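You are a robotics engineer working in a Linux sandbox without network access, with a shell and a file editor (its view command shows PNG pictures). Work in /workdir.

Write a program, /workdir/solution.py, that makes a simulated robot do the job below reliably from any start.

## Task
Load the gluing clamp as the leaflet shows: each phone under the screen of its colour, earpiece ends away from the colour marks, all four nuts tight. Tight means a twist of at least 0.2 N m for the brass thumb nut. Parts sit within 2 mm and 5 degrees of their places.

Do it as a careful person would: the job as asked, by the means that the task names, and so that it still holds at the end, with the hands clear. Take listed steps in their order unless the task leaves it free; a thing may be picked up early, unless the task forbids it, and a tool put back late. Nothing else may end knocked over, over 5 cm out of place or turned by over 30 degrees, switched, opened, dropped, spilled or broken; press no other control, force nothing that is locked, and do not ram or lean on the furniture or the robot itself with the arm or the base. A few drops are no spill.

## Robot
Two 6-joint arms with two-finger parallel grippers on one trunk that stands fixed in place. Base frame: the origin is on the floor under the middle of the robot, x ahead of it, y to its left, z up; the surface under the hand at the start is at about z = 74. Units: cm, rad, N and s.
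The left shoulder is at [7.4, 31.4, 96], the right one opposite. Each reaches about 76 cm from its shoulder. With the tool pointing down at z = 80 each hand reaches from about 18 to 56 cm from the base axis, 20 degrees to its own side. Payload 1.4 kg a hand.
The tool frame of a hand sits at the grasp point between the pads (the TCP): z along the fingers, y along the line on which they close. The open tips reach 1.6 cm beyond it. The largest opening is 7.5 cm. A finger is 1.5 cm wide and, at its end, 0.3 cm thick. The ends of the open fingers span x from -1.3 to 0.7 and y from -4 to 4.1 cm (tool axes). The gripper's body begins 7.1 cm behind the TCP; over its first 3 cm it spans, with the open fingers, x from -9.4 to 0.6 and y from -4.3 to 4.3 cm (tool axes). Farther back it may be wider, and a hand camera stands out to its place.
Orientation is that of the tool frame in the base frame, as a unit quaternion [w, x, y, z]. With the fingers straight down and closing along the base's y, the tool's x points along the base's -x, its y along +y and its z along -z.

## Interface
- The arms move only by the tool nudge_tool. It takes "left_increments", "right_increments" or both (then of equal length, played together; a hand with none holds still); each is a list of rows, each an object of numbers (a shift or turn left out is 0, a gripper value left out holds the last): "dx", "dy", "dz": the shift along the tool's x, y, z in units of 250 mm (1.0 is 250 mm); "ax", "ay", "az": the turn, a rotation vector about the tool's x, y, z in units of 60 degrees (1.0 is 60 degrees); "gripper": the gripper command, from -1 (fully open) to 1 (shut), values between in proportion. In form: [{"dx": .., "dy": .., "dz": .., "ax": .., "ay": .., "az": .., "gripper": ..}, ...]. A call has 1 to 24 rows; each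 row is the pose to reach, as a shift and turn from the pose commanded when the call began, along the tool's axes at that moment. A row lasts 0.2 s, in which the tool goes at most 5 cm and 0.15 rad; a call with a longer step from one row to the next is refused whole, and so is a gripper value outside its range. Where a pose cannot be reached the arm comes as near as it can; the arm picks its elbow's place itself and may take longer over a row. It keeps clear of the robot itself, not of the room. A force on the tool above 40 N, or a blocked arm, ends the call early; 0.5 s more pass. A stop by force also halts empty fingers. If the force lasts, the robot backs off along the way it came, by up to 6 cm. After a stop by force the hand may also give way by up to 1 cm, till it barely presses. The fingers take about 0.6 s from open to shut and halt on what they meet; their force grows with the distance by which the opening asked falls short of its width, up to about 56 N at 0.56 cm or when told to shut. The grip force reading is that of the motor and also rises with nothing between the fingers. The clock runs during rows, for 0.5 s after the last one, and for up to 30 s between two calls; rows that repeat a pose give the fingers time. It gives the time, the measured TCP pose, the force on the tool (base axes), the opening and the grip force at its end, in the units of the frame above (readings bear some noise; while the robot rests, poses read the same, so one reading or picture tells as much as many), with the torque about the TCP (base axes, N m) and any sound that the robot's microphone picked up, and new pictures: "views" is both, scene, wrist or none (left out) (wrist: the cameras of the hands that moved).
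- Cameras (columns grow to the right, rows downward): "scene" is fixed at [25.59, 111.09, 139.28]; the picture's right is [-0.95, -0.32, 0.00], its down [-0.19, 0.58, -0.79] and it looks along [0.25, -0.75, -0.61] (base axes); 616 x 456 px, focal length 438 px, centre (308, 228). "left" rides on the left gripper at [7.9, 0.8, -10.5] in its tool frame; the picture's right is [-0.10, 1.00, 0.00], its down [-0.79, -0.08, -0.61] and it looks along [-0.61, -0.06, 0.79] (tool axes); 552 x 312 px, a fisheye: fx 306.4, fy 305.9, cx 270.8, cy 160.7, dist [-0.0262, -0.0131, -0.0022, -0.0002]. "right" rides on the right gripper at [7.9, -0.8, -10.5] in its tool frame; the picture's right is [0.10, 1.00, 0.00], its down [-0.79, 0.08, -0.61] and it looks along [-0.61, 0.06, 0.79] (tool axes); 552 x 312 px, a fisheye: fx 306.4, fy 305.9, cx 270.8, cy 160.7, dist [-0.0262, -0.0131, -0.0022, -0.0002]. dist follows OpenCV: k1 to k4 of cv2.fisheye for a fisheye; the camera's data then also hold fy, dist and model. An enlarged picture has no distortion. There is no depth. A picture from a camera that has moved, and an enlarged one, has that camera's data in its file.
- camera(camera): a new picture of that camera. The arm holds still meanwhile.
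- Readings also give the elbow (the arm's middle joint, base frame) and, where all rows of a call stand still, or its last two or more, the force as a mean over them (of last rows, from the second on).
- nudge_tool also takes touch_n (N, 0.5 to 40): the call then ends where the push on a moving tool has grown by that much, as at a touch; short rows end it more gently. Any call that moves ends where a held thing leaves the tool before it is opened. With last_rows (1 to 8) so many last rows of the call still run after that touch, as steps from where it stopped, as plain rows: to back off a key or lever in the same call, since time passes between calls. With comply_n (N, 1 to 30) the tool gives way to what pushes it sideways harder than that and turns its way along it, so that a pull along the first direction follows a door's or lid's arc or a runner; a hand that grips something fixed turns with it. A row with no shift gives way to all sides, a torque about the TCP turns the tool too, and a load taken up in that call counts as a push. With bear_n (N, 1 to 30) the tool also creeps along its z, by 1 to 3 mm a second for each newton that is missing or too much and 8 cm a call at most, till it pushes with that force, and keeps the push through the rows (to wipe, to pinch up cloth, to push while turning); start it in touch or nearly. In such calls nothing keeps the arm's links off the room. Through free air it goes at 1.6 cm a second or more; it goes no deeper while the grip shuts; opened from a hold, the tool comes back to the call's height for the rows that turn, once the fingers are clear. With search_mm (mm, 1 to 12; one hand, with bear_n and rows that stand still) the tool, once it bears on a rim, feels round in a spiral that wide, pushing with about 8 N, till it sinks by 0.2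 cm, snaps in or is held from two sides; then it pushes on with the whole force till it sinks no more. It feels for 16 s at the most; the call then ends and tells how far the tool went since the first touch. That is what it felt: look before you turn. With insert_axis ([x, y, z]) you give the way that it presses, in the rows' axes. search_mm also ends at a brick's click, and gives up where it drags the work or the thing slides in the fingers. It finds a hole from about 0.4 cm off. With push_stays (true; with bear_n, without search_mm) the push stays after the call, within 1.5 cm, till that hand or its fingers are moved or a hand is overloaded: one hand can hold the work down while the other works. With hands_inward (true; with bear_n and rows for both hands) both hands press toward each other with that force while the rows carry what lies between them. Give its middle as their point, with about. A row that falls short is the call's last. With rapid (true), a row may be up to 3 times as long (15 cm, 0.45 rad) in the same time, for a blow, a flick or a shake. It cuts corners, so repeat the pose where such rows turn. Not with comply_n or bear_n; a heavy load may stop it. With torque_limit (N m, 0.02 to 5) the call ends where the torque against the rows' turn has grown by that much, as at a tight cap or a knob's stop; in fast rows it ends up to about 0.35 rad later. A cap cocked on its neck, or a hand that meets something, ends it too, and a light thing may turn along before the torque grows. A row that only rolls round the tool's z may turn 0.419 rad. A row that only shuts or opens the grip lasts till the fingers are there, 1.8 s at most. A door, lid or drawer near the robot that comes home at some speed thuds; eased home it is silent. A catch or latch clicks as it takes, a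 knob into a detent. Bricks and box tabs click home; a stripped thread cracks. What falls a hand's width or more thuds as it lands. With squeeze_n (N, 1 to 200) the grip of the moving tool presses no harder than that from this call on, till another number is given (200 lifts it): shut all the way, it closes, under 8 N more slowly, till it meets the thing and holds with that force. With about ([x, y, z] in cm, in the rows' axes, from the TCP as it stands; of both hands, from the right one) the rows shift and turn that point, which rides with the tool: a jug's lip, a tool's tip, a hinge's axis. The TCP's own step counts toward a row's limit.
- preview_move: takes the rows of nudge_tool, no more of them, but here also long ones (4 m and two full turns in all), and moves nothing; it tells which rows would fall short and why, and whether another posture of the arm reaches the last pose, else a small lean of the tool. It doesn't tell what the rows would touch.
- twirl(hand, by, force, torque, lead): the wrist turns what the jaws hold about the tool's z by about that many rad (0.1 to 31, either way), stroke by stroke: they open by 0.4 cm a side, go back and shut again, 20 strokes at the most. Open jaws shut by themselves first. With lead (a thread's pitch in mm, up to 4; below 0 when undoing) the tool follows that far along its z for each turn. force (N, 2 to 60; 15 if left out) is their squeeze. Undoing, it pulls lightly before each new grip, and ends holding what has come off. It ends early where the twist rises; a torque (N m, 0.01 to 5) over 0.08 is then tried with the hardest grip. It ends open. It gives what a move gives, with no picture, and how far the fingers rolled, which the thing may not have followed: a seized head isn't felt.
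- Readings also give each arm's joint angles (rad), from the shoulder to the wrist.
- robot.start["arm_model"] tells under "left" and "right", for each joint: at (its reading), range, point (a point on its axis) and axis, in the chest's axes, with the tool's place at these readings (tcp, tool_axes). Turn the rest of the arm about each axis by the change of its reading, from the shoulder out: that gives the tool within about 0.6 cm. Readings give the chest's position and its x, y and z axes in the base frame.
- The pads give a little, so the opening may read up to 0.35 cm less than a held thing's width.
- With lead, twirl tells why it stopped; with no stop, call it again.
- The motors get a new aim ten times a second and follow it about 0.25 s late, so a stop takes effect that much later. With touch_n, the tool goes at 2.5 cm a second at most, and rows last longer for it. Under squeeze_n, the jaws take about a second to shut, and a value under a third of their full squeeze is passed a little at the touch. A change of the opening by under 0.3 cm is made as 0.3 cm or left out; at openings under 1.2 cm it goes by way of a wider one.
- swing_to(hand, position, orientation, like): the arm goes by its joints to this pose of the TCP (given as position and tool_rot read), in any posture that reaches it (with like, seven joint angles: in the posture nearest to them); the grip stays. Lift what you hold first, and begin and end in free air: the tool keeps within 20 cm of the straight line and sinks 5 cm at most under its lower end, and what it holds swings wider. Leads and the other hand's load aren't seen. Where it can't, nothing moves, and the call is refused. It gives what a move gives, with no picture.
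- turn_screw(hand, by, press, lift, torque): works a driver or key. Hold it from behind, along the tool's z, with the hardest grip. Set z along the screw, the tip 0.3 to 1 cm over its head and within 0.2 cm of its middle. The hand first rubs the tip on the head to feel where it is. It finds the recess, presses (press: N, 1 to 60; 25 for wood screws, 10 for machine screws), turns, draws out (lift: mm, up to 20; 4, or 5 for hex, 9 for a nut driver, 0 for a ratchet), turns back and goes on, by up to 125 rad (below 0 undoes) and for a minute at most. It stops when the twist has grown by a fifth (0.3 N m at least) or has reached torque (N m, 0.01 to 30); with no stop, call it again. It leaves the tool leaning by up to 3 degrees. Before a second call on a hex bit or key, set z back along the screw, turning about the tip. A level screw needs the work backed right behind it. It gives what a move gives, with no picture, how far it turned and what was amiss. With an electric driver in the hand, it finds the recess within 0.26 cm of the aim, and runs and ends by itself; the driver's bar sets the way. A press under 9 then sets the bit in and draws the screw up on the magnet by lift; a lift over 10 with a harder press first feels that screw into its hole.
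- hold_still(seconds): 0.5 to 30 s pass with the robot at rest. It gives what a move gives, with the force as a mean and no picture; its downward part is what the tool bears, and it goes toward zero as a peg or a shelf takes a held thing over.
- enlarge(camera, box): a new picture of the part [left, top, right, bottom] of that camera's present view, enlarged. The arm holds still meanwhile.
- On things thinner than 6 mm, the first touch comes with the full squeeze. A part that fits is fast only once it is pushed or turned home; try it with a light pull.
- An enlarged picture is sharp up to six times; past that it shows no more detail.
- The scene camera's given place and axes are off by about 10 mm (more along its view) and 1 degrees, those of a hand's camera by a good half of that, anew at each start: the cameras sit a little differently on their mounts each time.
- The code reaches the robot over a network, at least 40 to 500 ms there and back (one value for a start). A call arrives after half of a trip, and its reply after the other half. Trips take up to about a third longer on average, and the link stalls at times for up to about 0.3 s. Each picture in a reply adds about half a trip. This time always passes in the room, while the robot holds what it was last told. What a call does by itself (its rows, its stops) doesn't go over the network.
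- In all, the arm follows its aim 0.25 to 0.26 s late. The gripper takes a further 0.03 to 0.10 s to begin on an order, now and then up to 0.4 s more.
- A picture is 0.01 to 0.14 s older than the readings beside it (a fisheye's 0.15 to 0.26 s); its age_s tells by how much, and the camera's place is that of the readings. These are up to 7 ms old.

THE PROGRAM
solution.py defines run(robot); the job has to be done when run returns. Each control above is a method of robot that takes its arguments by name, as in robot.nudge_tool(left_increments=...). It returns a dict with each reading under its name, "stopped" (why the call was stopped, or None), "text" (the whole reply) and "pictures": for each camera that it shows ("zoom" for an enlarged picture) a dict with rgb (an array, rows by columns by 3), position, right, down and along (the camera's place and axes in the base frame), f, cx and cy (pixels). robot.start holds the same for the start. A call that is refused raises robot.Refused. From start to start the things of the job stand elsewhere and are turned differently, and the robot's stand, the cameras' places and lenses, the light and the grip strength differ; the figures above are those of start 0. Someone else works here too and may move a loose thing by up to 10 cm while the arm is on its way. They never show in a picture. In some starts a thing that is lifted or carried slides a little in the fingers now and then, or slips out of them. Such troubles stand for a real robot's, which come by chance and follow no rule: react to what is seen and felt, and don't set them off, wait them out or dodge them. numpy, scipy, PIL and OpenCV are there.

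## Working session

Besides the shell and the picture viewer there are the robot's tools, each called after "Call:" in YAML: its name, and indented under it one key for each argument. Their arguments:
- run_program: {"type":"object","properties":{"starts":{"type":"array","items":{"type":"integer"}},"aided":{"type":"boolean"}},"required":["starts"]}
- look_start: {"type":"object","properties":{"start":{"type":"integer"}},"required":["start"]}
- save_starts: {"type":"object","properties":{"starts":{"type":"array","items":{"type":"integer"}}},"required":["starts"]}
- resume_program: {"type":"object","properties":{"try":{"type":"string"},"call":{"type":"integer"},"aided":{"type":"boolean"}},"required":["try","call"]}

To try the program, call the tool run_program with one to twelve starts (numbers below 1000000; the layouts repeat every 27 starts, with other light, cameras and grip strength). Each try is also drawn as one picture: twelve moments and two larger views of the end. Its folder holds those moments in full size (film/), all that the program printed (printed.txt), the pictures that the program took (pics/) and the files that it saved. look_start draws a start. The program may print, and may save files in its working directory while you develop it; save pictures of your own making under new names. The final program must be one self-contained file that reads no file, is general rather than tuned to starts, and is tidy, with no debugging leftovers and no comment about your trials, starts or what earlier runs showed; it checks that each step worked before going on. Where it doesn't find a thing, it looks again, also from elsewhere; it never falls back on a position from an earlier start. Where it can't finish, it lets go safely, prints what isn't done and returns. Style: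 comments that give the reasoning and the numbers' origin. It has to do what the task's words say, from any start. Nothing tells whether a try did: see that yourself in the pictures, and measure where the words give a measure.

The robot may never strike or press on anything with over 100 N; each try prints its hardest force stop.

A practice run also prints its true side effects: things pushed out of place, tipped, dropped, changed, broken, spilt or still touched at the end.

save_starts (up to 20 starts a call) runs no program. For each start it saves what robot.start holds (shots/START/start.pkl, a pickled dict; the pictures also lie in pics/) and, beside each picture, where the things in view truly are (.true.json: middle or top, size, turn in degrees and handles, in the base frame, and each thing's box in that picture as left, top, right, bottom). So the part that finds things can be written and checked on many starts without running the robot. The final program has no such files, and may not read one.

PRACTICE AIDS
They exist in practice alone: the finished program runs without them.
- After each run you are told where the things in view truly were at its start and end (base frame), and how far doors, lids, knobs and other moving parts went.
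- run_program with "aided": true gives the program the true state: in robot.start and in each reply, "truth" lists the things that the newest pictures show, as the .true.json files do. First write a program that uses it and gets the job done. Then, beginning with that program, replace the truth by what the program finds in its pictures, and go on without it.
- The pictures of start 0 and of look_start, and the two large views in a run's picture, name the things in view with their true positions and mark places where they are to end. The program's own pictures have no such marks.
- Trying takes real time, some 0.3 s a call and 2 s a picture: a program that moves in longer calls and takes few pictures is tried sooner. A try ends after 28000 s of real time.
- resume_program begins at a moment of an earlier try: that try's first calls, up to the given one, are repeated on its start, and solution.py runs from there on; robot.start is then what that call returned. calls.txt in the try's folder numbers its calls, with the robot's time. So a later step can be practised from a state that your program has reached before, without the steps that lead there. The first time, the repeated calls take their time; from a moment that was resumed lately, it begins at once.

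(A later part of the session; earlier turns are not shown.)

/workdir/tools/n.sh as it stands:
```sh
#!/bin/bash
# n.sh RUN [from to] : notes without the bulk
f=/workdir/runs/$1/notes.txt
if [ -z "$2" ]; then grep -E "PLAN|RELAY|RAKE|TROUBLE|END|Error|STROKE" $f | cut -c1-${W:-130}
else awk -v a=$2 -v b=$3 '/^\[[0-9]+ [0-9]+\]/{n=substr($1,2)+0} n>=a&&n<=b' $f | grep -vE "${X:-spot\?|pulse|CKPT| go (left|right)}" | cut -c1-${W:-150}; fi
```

```bash
cd /workdir && cat > tmp/gostat.py <<'E'
import re,glob,numpy as np
num=lambda s:[float(x) for x in re.findall(r'-?\d+\.\d+',s)]
np.set_printoptions(precision=2,suppress=True,linewidth=200)
A=[];B=[];C=[]
for f in sorted(glob.glob('runs/027_start*/notes.txt')):
    L=open(f).read().split('\n'); last=None; plan=None
    for i,l in enumerate(L):
        b=l.split('] ',1)[-1]
        if b.startswith('PLAN') or b.startswith('RELAY'): plan=b
        if b.startswith('go '):
            last=num(b)[-3:]
            if plan and ' nut ' in plan: C.append(num(b)[:6]+last)
        if b.startswith('hop'): last=None
        if b.startswith('  seize') and last is not None: A.append(last+num(b)); last=None
        if b.startswith('before grip') and plan and ' nut ' in plan: B.append(num(plan)[:3]+num(b))
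A=np.array(A);print(len(A),'go miss',np.median(A,0),'sd',A.std(0),'p90',np.percentile(abs(A),90,axis=0))
B=np.array(B);B[:,0]=np.hypot(B[:,0]-6,abs(B[:,1])-30);print(B[np.argsort(B[:,0])][:,:7])
C=np.array(C);print(len(C),np.median(C,0),np.percentile(abs(C[:,6:]),[50,90,99],axis=0))
E
python3 tmp/gostat.py; grep -n "PLAN nut\|RELAY left nut" runs/027_start2/notes.txt | head -20
```

```text
210 go miss [ 0.07  0.    0.08  0.09 -0.01  0.19] sd [0.16 0.1  0.27 0.22 0.22 0.26] p90 [0.28 0.14 0.39 0.37 0.36 0.51]
[[ 18.48  34.82  75.45 140.    -0.05  -0.27   0.45]
 [ 19.3   27.85  75.57 151.    -0.14   0.18   0.35]
 [ 19.88  21.06  75.32 180.    -0.06   0.03   0.3 ]
 [ 20.37  29.25  75.37 130.    -0.46  -0.05   0.44]
 [ 20.47  39.35  75.44 120.    -0.04  -0.07   0.28]
 [ 22.68  39.61  75.72 180.    -0.06   0.06   0.16]
 [ 23.27  19.32  76.   164.    -0.25  -0.03  -0.02]
 [ 24.    19.88  76.02 164.     0.04  -0.13   0.26]
 [ 24.15  15.94  75.69 172.    -0.02   0.14   0.27]
 [ 24.8   34.89  75.77 164.     0.03  -0.04   0.12]
 [ 27.08  38.15  75.55 157.     0.02   0.01   0.1 ]
 [ 27.32   9.37  75.6  180.    -0.04   0.1    0.11]
 [ 27.4   48.53  75.56 157.    -0.05  -0.04   0.19]
 [ 27.64  38.12  75.68 157.     0.93   0.3    0.71]
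 [ 27.9   13.9   75.62 172.    -0.11   0.05  -0.15]
 [ 28.03  49.48  75.79 157.     0.67   0.79   0.63]
 [ 29.01  28.83  75.52 157.    -0.06   0.01   0.07]
 [ 29.14  32.89  75.38 151.     0.1   -0.06   0.21]
 [ 29.2   18.2   75.02 157.     0.13   0.04   0.18]
 [ 29.72  34.09  75.37 172.    -0.06  -0.02   0.09]
 [ 29.74   7.4   75.89 180.    -0.11  -0.1    0.15]
 [ 30.11  39.14  75.7  172.    -0.05   0.06   0.21]
 [ 31.04  19.59  75.53 151.     0.04   0.     0.05]
 [ 31.65  17.85  75.58 157.    -0.07   0.02   0.03]
 [ 31.86  19.32  75.76 157.    -0.03  -0.02   0.2 ]
 [ 31.89  19.37  76.02 151.    -0.1    0.08   0.11]
 [ 32.44  45.15  75.73 164.    -0.06  -0.01   0.12]
 [ 32.62  10.13  75.73 164.    -0.05  -0.06   0.27]
 [ 32.8   13.84  75.97 172.    -0.07   0.1    0.14]
 [ 33.03   3.63  75.97 157.    -0.07   0.14   0.1 ]
 [ 33.34  12.76  75.91 172.    -0.04   0.04   0.15]
 [ 33.49  20.37  75.96 172.     0.07  -0.05   0.16]
 [ 33.5   14.29  75.71 151.    -0.11  -0.     0.02]
 [ 34.77   5.82  75.64 172.    -0.06  -0.06   0.07]
 [ 35.51  -0.69  75.76 172.     0.02   0.07   0.26]
 [ 35.53   5.35  75.06 172.    -0.09   0.08   0.  ]
 [ 36.1   -5.71  75.62 172.     0.08   0.04   0.08]
 [ 36.17   7.98  75.5  146.    -0.04   0.15   0.25]
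 [ 42.12  65.88  76.21 180.    -0.07  -0.05  -0.13]]
845 [0.23 0.95 0.96 1.06 1.68 0.87 0.06 0.01 0.06] [[0.11 0.07 0.16]
 [0.29 0.17 0.41]
 [0.5  0.33 1.03]]
1413:[799 1374] PLAN nut [32.71 18.20 75.02] to [ 3.60 13.30  5.70] hold [-0.87  0.00  0.62] 23.00 roll 0.00
1483:[842 1437] PLAN nut [35.00 32.89 75.38] to [  3.60 -13.30   5.70] hold [-0.99  0.00  0.55] 29.00 roll 0.00
1552:[883 1505] PLAN nut [31.50 39.48 75.38] to [-3.60 13.30  5.70] hold [ 0.15 -0.55  0.70] 8.00 roll 0.00
1585:[902 1538] PLAN nut [31.59  5.35 75.06] to [-3.60 13.30  5.70] hold [0.55 0.15 0.70] 8.00 roll 0.00
1651:[942 1607] PLAN nut [31.28 39.02 75.47] to [ -3.60 -13.30   5.70] hold [ 0.52 -0.52  0.67] 16.00 roll 0.00
1688:[965 1655] PLAN nut [30.96 38.62 75.64] to [ -3.60 -13.30   5.70] hold [ 0.64 -0.37  0.67] 16.00 roll 0.00
1698:[968 1664] PLAN nut [30.31 34.89 75.77] to [ -3.60 -13.30   5.70] hold [-0.64 -0.37  0.67] 16.00 roll 0.00
```

```bash
cd /workdir && W=200 X='spot\?' tools/n.sh 027_start10 1325 1372 | cut -c1-230; cat > tmp/seizestat.py <<'E'
import re,glob,numpy as np
num=lambda s:[float(x) for x in re.findall(r'-?\d+\.\d+',s)]
np.set_printoptions(precision=2,suppress=True,linewidth=200)
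from collections import Counter
cnt=Counter();H=[]
for f in sorted(glob.glob('runs/027_start*/notes.txt')):
    n=0;hop=None
    for l in open(f):
        b=l.split('] ',1)[-1]
        if b.startswith('hop'): hop=num(b)[:9]
        if b.startswith('go'): hop=None
        if b.startswith('  seize'):
            n+=1
            if hop and n>1: H.append(hop+num(b))
        if b.startswith(('RUN','DRAW','TROUBLE')) and n: cnt[n]+=1;n=0
print(cnt);H=np.array(H);print(len(H),np.median(H,0),'\n',np.percentile(abs(H),[50,90,99],axis=0))
E
python3 tmp/seizestat.py
```

```text
[1325 2462] RUN 23.00 0.09 5.19 [0.16 0.43 0.06] 2.46
[1329 2470]   spot nut 0.98 0.93 0.88 120 [ 0.05 -0.03 -0.01 -0.00 -0.00 -0.00]
[1329 2470]   seize [ 0.15 -0.07  0.25]
[1332 2478] RUN 25.88 0.08 5.18 [0.09 0.42 0.12] 2.42
[1336 2486]   spot nut 0.98 0.93 0.88 121 [-0.01  0.00 -0.10  0.00  0.00  0.00]
[1336 2486]   seize [ 0.14 -0.03  0.38]
[1337 2490] hop [ 0.25  0.29 -0.48  0.03  0.24  0.22] [ 0.06 -0.20 -0.04] [ 0.11 -0.46 -0.54  0.25  0.12  0.17] [0.35 1.46 0.91 0.85 0.65 0.85]
[1338 2490]   spot nut 0.95 0.93 0.86 114 [ 0.14  0.29 -0.02 -0.00  0.00 -0.00]
[1338 2490]   seize [-0.08 -0.48 -0.02]
[1339 2494] hop [-0.10  0.58  0.35  0.27 -0.08 -0.08] [-0.36  0.22 -0.65] [ 0.16 -0.75 -0.71  0.11  0.16  0.21] [0.34 1.39 0.87 0.88 0.64 0.84]
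[1340 2494]   spot nut 1.00 0.90 0.88 120 [-0.06  0.04 -0.00 -0.00 -0.00 -0.00]
[1340 2494]   seize [-0.31  0.17 -0.65]
[1341 2498] hop [ 0.26  0.66 -0.38 -0.02  0.03  0.12] [-0.07 -0.22 -0.40] [ 0.03 -1.08 -0.52  0.12  0.15  0.15] [0.37 1.31 0.92 0.88 0.65 0.85]
[1342 2498]   spot nut 0.97 0.91 0.83 115 [ 0.07 -0.03  0.04  0.00 -0.00  0.00]
[1342 2498]   seize [-0.14 -0.19 -0.45]
[1343 2501] hop [-0.20 -0.96  0.87 -0.42 -0.07 -0.04] [0.10 0.13 0.45] [ 0.12 -0.68 -0.92  0.33  0.18  0.17] [0.35 1.41 0.82 0.83 0.64 0.85]
[1343 2501] TROUBLE the fingers miss a nut
[1345 2505] go left [0.38 1.13 0.54 1.37 1.87 1.46] miss [ 0.11 -0.21 -5.10  3.00  0.13  0.11] [ 0.50 -0.27  2.43]
[1345 2505] CKPT 1345 6
[1345 2505] STROKE [  3.59 -13.21   5.73] -11.07 16.00 [ 64.46 -85.94]
[1346 2507] go left [0.39 1.12 0.61 1.25 1.86 1.20] miss [ 0.04  1.25 -0.14 -0.09  0.19  0.14] [-0.14  0.07 -1.02]
[1347 2507]   spot nut 0.93 0.96 0.95 120 [-0.04 -0.20  0.10 -0.00  0.00 -0.00]
[1348 2510] go left [0.39 1.12 0.72 1.14 1.86 1.21] miss [-0.08  0.32 -1.62  0.73 -0.21 -0.06] [ 0.31 -0.11  0.45]
[1349 2510]   spot nut 0.89 0.93 0.89 109 [-0.08 -0.07  0.06  0.00 -0.01  0.00]
[1349 2510]   seize [ 0.39 -0.04  0.39]
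[1350 2514] hop [ 0.04 -0.08  0.15 -0.07  0.04 -0.07] [-0.03 -0.01  0.00] [ 0.10 -0.64 -0.56  0.01  0.16  0.17] [0.36 1.42 0.81 0.81 0.64 0.85]
[1351 2514]   spot nut 0.90 0.93 0.86 109 [-0.02  0.32 -0.23 -0.00  0.00 -0.00]
[1351 2514]   seize [-0.01 -0.33  0.23]
[1353 2521] RUN 28.50 0.12 5.04 [0.19 0.37 0.22] 2.46
[1355 2524] go left [ 0.36  1.12  0.60  1.34  1.34 -1.43] miss [ 0.10  0.45 -2.13  0.45  0.08 -0.01] [ 0.50 -0.26  0.56]
[1355 2524] CKPT 1355 run down
[1355 2524] STROKE [-3.64 13.29  5.79] -12.71 0.00 [ 85.94 -85.94]
[1357 2535] go left [-0.29  0.66  1.45  1.00  1.60  1.47] miss [ 0.09  0.06 -0.97  0.08  0.28  0.04] [0.45 0.15 0.32]
[1358 2535]   spot nut 0.95 0.87 0.97 121 [0.31 0.44 0.06 0.01 0.00 0.00]
[1359 2538] go left [-0.30  0.72  1.47  0.91  1.60  1.47] miss [ 0.16 -0.60 -0.76  0.11  0.19 -0.16] [0.50 0.09 0.69]
[1360 2538]   spot nut 0.88 1.00 0.91 97 [-0.10 -0.08 -0.25  0.00  0.00  0.00]
[1360 2538]   seize [0.59 0.17 0.94]
[1361 2542] hop [ 0.35 -0.48 -1.57  0.72  0.14  0.22] [ 0.75 -0.01  0.94] [-0.07 -0.40 -0.16 -0.49  0.09  0.05] [0.40 1.48 0.91 0.88 0.66 0.87]
[1362 2542]   spot nut 0.90 1.00 0.88 94 [ 0.00 -0.01 -0.02  0.00 -0.00 -0.00]
[1362 2542]   seize [0.74 0.00 0.97]
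[1363 2547] hop [-0.27 -0.72 -1.03  0.16 -0.38 -0.24] [0.64 0.29 0.93] [ 0.06 -0.04  0.24 -0.57  0.28  0.17] [0.37 1.57 1.01 0.90 0.61 0.84]
[1364 2547]   spot nut 0.88 1.00 0.91 97 [-0.01 -0.01 -0.06 -0.00  0.00  0.00]
[1364 2547]   seize [0.65 0.30 0.99]
[1365 2551] hop [ 0.11  0.36  0.23 -0.61  0.26  0.05] [ 0.03  0.00 -0.36] [ 0.01 -0.22  0.12 -0.26  0.15  0.15] [0.38 1.52 0.98 0.82 0.65 0.85]
[1366 2551]   spot nut 0.83 1.00 0.84 106 [-0.01 -0.02  0.14 -0.02 -0.00 -0.00]
[1366 2551]   seize [ 0.03  0.02 -0.50]
[1367 2555] hop [-0.13 -0.06  0.51 -0.21  0.36 -0.09] [-0.25  0.13 -0.19] [ 0.07 -0.19 -0.13 -0.16 -0.03  0.19] [0.36 1.53 0.91 0.79 0.69 0.84]
[1367 2555] TROUBLE the fingers miss a nut
[1369 2558] go left [-0.30  0.66  1.42  1.03  1.60  1.46] miss [ 0.15  0.38 -0.13 -0.18  0.07  0.08] [ 0.09 -0.07 -0.22]
[1369 2558] CKPT 1369 6
[1369 2558] STROKE [-3.64 13.29  5.79] -11.97 0.00 [ 64.46 -85.94]
[1370 2560] go left [-0.28  0.73  1.33  1.04  1.61  1.11] miss [-0.24 -0.02  0.05 -0.14 -0.04 -0.09] [-0.00  0.17 -0.01]
[1371 2560]   spot nut 0.87 1.00 0.99 112 [-0.01 -0.25  0.01  0.00  0.00  0.00]
[1372 2563] go left [-0.28  0.77  1.39  0.95  1.61  1.11] miss [-0.12 -0.15  0.17 -0.23 -0.03  0.18] [0.03 0.08 0.03]
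Counter({1: 443, 2: 91, 3: 22, 4: 5})
150 [ 0.02  0.01 -0.01 -0.03  0.    0.03  0.01  0.    0.01  0.   -0.03  0.09] 
 [[0.07 0.23 0.35 0.24 0.11 0.11 0.11 0.06 0.15 0.11 0.12 0.16]
 [0.21 0.69 1.06 0.67 0.23 0.3  0.29 0.16 0.4  0.28 0.31 0.44]
 [0.31 1.04 1.77 0.99 0.37 0.42 0.53 0.27 0.84 0.53 0.48 0.84]]
```

```bash
cd /workdir && W=200 X='spot\?|go left|pulse|  bed' tools/n.sh 027_start10 895 990 | cut -c1-200
```

```text
[895 1580]   held 0.96 0.99 79 [ 0.03 -0.00  0.00  0.02 -0.01 -0.00] [0.05 0.01 0.05]
[895 1580] miss [ 0.00  0.02 -0.67  1.08  0.71  0.01]
[898 1582]   spot nut 0.98 1.00 1.00 123 [ 0.08  0.00  0.28 -0.00  0.01 -0.00]
[898 1582] CHECK nut [-0.01  0.00  0.21 -0.19  0.81 -0.00]
[899 1584] CKPT 899 5
[899 1584] direct cost 0.16
[899 1584] PLAN nut [26.58 19.16 75.44] to [  3.60 -13.30   5.70] hold [-0.64 -0.37  0.67] 16.00 roll 0.00
[901 1589]   spot nut 0.97 1.00 1.00 126 [ 0.09  0.07  0.44  0.18 -0.16 -0.01]
[902 1594] hop [ 0.17 -0.29 -0.10 -0.16 -0.21  0.17] [ 0.13 -0.24  0.16] [-0.15 -0.47 -0.25 -0.02  0.04  0.01] [0.42 1.61 0.83 0.77 0.67 0.90]
[904 1595]   spot nut 0.94 1.00 0.96 121 [ 0.01  0.10  0.12 -0.01  0.01 -0.00]
[906 1600] hop [-0.22 -0.50  0.12  0.28 -0.10 -0.05] [-0.02  0.09  0.14] [-0.04 -0.22 -0.31 -0.16  0.09  0.04] [0.39 1.68 0.82 0.81 0.66 0.89]
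[907 1602] TROUBLE the left arm stopped: ["row 2 (row 2: the arm would meet the robot's body; short by 0.3 cm and 0.017 rad)"]
[910 1607] CKPT 910 5
[912 1611] INSPECT platen 0.81 0.45 0.54 51 [-0.04 -0.05  0.00  0.00  0.00  0.13]
[912 1611] INSPECT platen 0.58 0.50 0.48 36 [-0.16 -0.01  0.00  0.00  0.00 -0.12]
[912 1611] INSPECT platen 0.89 0.70 0.45 55 [-0.07 -0.08 -0.00  0.01 -0.00 -0.02]
[912 1611] CKPT 912 5
[912 1611] direct cost 0.16
[912 1611] PLAN nut [26.68 19.32 76.00] to [  3.60 -13.30   5.70] hold [0.37 0.64 0.67] 16.00 roll 0.00
[915 1619]   spot nut 0.97 1.00 1.00 122 [-0.05 -0.01 -0.07 -0.00  0.02 -0.00]
[916 1623] hop [-0.08  0.40 -0.23  0.02  0.28 -0.06] [ 0.10  0.09 -0.09] [-0.00 -0.22 -0.43  0.02 -0.05  0.07] [0.38 1.58 0.86 0.81 0.70 0.89]
[918 1624]   spot nut 0.98 0.95 0.90 117 [ 0.09  0.09  0.07  0.00 -0.00 -0.00]
[919 1626] lower 2.16 6.84 [-1.81  0.78 -2.40  0.04  0.10 -0.00] [-2.0, 1.7, 1.2]
[920 1626]   spot nut 0.93 0.96 0.97 111 [-0.07  0.05 -0.02  0.00  0.00 -0.00]
[920 1626] before grip 164.00 [-0.25 -0.03 -0.02  0.00  0.01 -0.00]
[922 1630] gripped 2.54 17.00 [-0.14 -0.02  0.03  0.00  0.01  0.00]
[924 1632]   held 0.99 0.81 76 [0.04 0.02 0.07 0.01 0.03 0.00] [0.04 0.05 0.05]
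[924 1632] carry at 84.20
[927 1640]   held 0.97 0.95 75 [-0.01  0.00  0.01 -0.00  0.00  0.00] [0.06 0.02 0.05]
[927 1640] miss [ 0.21  0.15  1.96  0.90 -0.28  0.04]
[928 1644] hop [ 0.16  0.43  0.19 -0.10 -0.02  0.18] [-0.19 -0.10 -0.46] [-0.08 -0.38 -0.52 -0.01 -0.04 -0.02] [0.40 1.51 0.83 0.78 0.69 0.91]
[929 1647] hop [-0.15  0.18 -0.28  0.31 -0.14 -0.12] [ 0.00  0.11 -0.03] [-0.00 -0.47 -0.38 -0.16  0.03  0.04] [0.38 1.49 0.87 0.82 0.68 0.89]
[933 1651]   held 0.92 0.95 72 [ 0.00 -0.00 -0.00  0.01 -0.01  0.00] [0.06 0.03 0.05]
[933 1651] miss [ 0.29  0.11  1.00  0.34 -1.62  0.33]
[942 1663]   held 0.97 0.95 75 [ 0.00 -0.00 -0.00 -0.00  0.01  0.00] [0.06 0.03 0.05]
[942 1663] miss [ 0.41 -0.12  1.47 -0.66 -1.33  0.27]
[945 1666]   held 0.97 0.95 75 [-0.00  0.00  0.00 -0.00  0.00  0.00] [0.06 0.03 0.05]
[945 1666] miss [ 0.34 -0.25  1.58 -1.14 -1.02  0.26]
[946 1668] lower 2.38 4.94 [-0.10  0.08 -1.70  0.01  0.03  0.00] [-7.4, 2.3, 2.4]
[947 1673] wiggle 0.60 [ 0.46 -0.16 -0.46 -0.26 -1.26 -0.01]
[948 1673]   held 0.55 0.30 37 [ 0.25 -1.07 -0.17  0.10  0.04 -0.00] [0.17 0.07 0.14]
[948 1673] miss [ 0.99 -1.44 -0.71  4.64  1.36  0.26]
[950 1676]   held 0.54 0.36 38 [-0.07  0.08  0.11 -0.24 -0.02  0.01] [0.15 0.07 0.13]
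[950 1676] miss [ 0.55 -1.21  1.14 -9.26  0.27  0.75]
[951 1680] hop [ 0.13  0.15 -0.16 -0.04 -0.01  0.14] [ 0.00 -0.14 -0.06] [-0.07 -0.55 -0.49 -0.00  0.04 -0.03] [0.40 1.47 0.94 0.85 0.68 0.91]
[956 1689] hop [-0.28 -0.02 -0.39  0.18 -0.29 -0.25] [0.16 0.14 0.18] [ 0.07 -0.54 -0.30 -0.09  0.18  0.09] [0.36 1.47 0.98 0.87 0.64 0.88]
[959 1691]   held 0.54 0.32 38 [ 0.02  0.01 -0.13  0.12  0.03 -0.00] [0.15 0.05 0.13]
[959 1691] miss [ 0.40 -0.23  1.06  5.04  0.45 -0.56]
[960 1695] hop [-0.06 -0.38  0.55 -0.33 -0.08 -0.03] [-0.03  0.05  0.07] [ 0.10 -0.35 -0.57  0.08  0.22  0.11] [0.36 1.52 0.92 0.83 0.63 0.88]
[968 1705]   held 0.54 0.92 47 [-0.20  0.48 -0.17  0.10  0.02  0.00] [0.11 0.04 0.09]
[968 1705] miss [ 0.29  0.53  1.14  6.03 -0.96  0.34]
[969 1709] hop [0.12 0.06 0.05 0.16 0.34 0.25] [-0.11  0.01 -0.09] [ 0.04 -0.38 -0.60 -0.00  0.05 -0.02] [0.37 1.51 0.91 0.85 0.67 0.91]
[977 1718]   held 0.58 0.36 40 [ 0.17 -0.47  0.24 -0.08 -0.00  0.00] [0.19 0.08 0.12]
[977 1718] miss [ 0.36 -0.67  1.40 -4.35 -1.34 -0.20]
[978 1721] lower 2.20 4.76 [-0.40  0.11 -1.74  0.01  0.03 -0.00] [-0.3, 0.2, 2.5]
[979 1726] wiggle 0.60 [ 0.35 -0.10 -0.19 -0.23 -0.76  0.07]
[980 1726]   held 0.49 0.49 35 [-0.05  0.04  0.01  0.00  0.02 -0.00] [0.17 0.07 0.12]
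[980 1726] TROUBLE the nut is not made out in the fingers
[981 1729] carry at 83.74
[984 1736]   held 0.52 0.39 36 [-0.01 -0.03  0.04  0.00 -0.00  0.00] [0.09 0.17 0.13]
[985 1740] hop [ 0.02 -0.51 -0.42  0.71  0.19 -0.11] [ 0.19 -0.03  0.30] [ 0.03 -0.10 -0.49 -0.17 -0.04  0.04] [0.37 1.58 1.03 0.99 0.69 0.89]
[986 1742] lower 1.41 4.96 [-1.17  0.38 -1.50  0.02  0.06 -0.00] [-2.0, 1.0, 0.3]
[989 1744]   spot nut 0.97 0.91 1.00 114 [ 1.31  0.42  0.18 -0.01 -0.02  0.00]
[989 1744] set down [ 1.09  0.43  0.03  0.00 -0.27 -0.45]
```

```bash
cd /workdir && W=200 X='pulse' tools/n.sh 027_start4 680 703 | cut -c1-200 | head -70; cat tools/ed.py
```

```text
[680 1293] hop [ 0.04  0.48  0.47 -0.11 -0.01  0.00] [-0.26  0.00 -0.68] [ 0.02 -1.11 -1.38  0.24 -0.15 -0.04] [0.43 1.33 0.69 0.79 0.77 0.78]
[681 1296] hop [ 0.07 -0.91  0.66 -0.44  0.07  0.20] [ 0.08 -0.06  0.53] [-0.02 -0.71 -1.50  0.47 -0.19 -0.15] [0.44 1.43 0.66 0.74 0.77 0.81]
[684 1299]   held 0.97 0.99 197 [-0.01  0.02  0.02  0.01 -0.00  0.00] [0.01 0.22 0.02]
[684 1299]   bed 0.90 129 [-0.00 -0.11  0.14  0.00 -0.00 -0.00] [0.02 0.04 0.06]
[684 1299] miss [ 0.33  0.05  1.36  0.73 -1.82  0.25]
[685 1302] lower 2.26 4.63 [-0.44  0.05 -1.61  0.00  0.03 -0.00] [0.0, -0.4, 3.4]
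[686 1307] wiggle 0.90 [ 0.06 -0.31 -0.85 -0.66  0.34 -0.32]
[687 1307]   held 0.91 0.98 186 [ 0.00  0.00  0.03  0.00 -0.00 -0.00] [0.00 0.24 0.02]
[687 1307]   bed 0.85 98 [-0.05  0.13 -0.17 -0.00  0.00 -0.00] [0.04 0.07 0.16]
[687 1307] miss [-0.03 -0.12 -0.91  0.56 -0.01 -0.12]
[688 1310] lower 0.79 3.04 [ 0.03 -0.08 -1.06  0.00  0.01 -0.00] [-3.2, 0.6, -1.5]
[689 1310]   held 0.92 0.88 189 [-0.00 -0.08  0.02  0.00 -0.00 -0.00] [0.00 0.23 0.02]
[689 1310]   bed 0.88 128 [ 0.04 -0.14 -0.12  0.00 -0.01 -0.00] [0.04 0.08 0.12]
[689 1310] miss [-0.01 -0.12 -1.87  0.80  0.94 -0.10]
[690 1312] lower 0.61 2.85 [ 0.03 -0.11 -0.43 -0.00 -0.00  0.00] [4.4, -1.0, 3.2]
[691 1312]   held 0.87 0.88 177 [-0.00 -0.03  0.01  0.00 -0.00 -0.00] [0.00 0.23 0.03]
[691 1312]   bed 0.95 141 [ 0.04 -0.16 -0.09  0.00 -0.01  0.00] [0.03 0.07 0.10]
[691 1312] miss [-0.00 -0.10 -2.23  0.80  1.09 -0.12]
[694 1315]   spot? bar 0.96 0.92 0.55 296 [ 0.02  0.21  0.39  0.01  0.01 -0.00]
[694 1315]   spot? bar 0.96 0.92 0.55 296 [ 0.02  0.21  0.39  0.01  0.01 -0.00]
[694 1315]   spot? bar 0.96 0.92 0.56 297 [ 0.02  0.18  0.39  0.01  0.01 -0.00]
[694 1315]   spot? bar 0.96 0.92 0.55 296 [ 0.02  0.22  0.39  0.01  0.01 -0.00]
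[694 1315]   spot bar 0.96 0.92 0.56 297 [ 0.02  0.18  0.39  0.01  0.01 -0.00]
[694 1315]   bed 0.95 123 [ 0.04 -0.10  0.04 -0.00 -0.00 -0.00] [0.03 0.07 0.11]
[694 1315] CHECK bar [-0.01  0.27  0.35  0.66  0.71  0.06]
[695 1318] go left [ 0.19  1.16  0.57  1.21  1.18 -1.32] miss [ 0.00 -1.48  0.45 -0.45 -0.02 -0.06] [ 0.31 -0.06  1.17]
[695 1318] CKPT 695 4
[695 1318] direct cost inf
[696 1322] go left [ 0.15  0.91  0.88  1.04  1.46 -0.32] miss [ 0.02 -0.53 -1.06  0.16 -0.09 -0.09] [ 0.43 -0.10  0.96]
[697 1322]   spot? bar 0.70 0.39 0.63 129 [-0.06  0.50 -0.07 -0.03  0.46 -0.01]
[697 1322]   spot? bar 0.70 0.33 0.81 149 [ 1.84 -2.09 -2.99 -0.06  0.05 -0.04]
[697 1322]   spot? bar 0.76 0.61 0.59 130 [-0.88  2.17  0.44  0.00  0.10  0.01]
[697 1322]   spot? bar 0.76 0.62 0.59 129 [-0.78  1.92  0.26  0.00  0.06  0.01]
[697 1322]   spot? bar 0.54 0.37 0.82 118 [-0.62 -3.48  0.13 -0.00  0.00  0.01]
[697 1322]   spot bar 0.76 0.62 0.59 129 [-0.78  1.92  0.26  0.00  0.06  0.01]
[698 1326] go left [0.18 0.85 0.97 1.01 1.68 0.42] miss [ 0.01 -0.38 -1.10  0.45 -0.35  0.11] [ 0.31 -0.17  0.83]
[699 1326]   spot? bar 0.71 0.22 1.00 182 [-0.17 -0.55 -0.21 -0.00  0.14 -0.01]
[699 1326]   spot? bar 0.74 0.32 1.00 191 [ 0.74 -0.58 -1.44 -0.00 -0.06 -0.01]
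[699 1326]   spot? bar 0.90 0.43 1.00 232 [ 0.62 -1.94 -1.25  0.00 -0.03 -0.01]
[699 1326]   spot? bar 0.75 0.33 1.00 193 [ 0.82 -0.68 -1.55 -0.00 -0.09 -0.01]
[699 1326]   spot bar 0.90 0.43 1.00 232 [ 0.62 -1.94 -1.25  0.00 -0.03 -0.01]
[700 1330] go left [0.18 0.89 0.71 1.32 1.57 0.05] miss [-0.03 -1.30  0.79 -0.08 -0.18 -0.31] [-0.18  0.03  0.69]
[701 1330] stock 
  bar [52.65 20.80 79.07] 91 t2 n1 v0.14 -
[702 1335] go left [0.40 0.78 0.93 1.22 1.92 1.11] miss [-0.18 -0.40 -1.20  0.53 -0.26  0.04] [ 0.25 -0.02  0.87]
[703 1335] stock 
  bar [52.65 20.80 79.07] 91 t2 n2 v0.23 -
def P(n):
    import glob
    return glob.glob(f'/workdir/src/{n}*.py')[0] if isinstance(n,int) else n
def sub(path, old, new):
    path=P(path); s=open(path).read(); assert s.count(old)==1,(path,old[:60],s.count(old)); open(path,'w').write(s.replace(old,new))
def cut(path, a, b, new):
    path=P(path); s=open(path).read(); assert s.count(a)==1,(path,a[:60],s.count(a)); i=s.index(a); j=s.index(b,i) if b else len(s); open(path,'w').write(s[:i]+new+s[j:])
```

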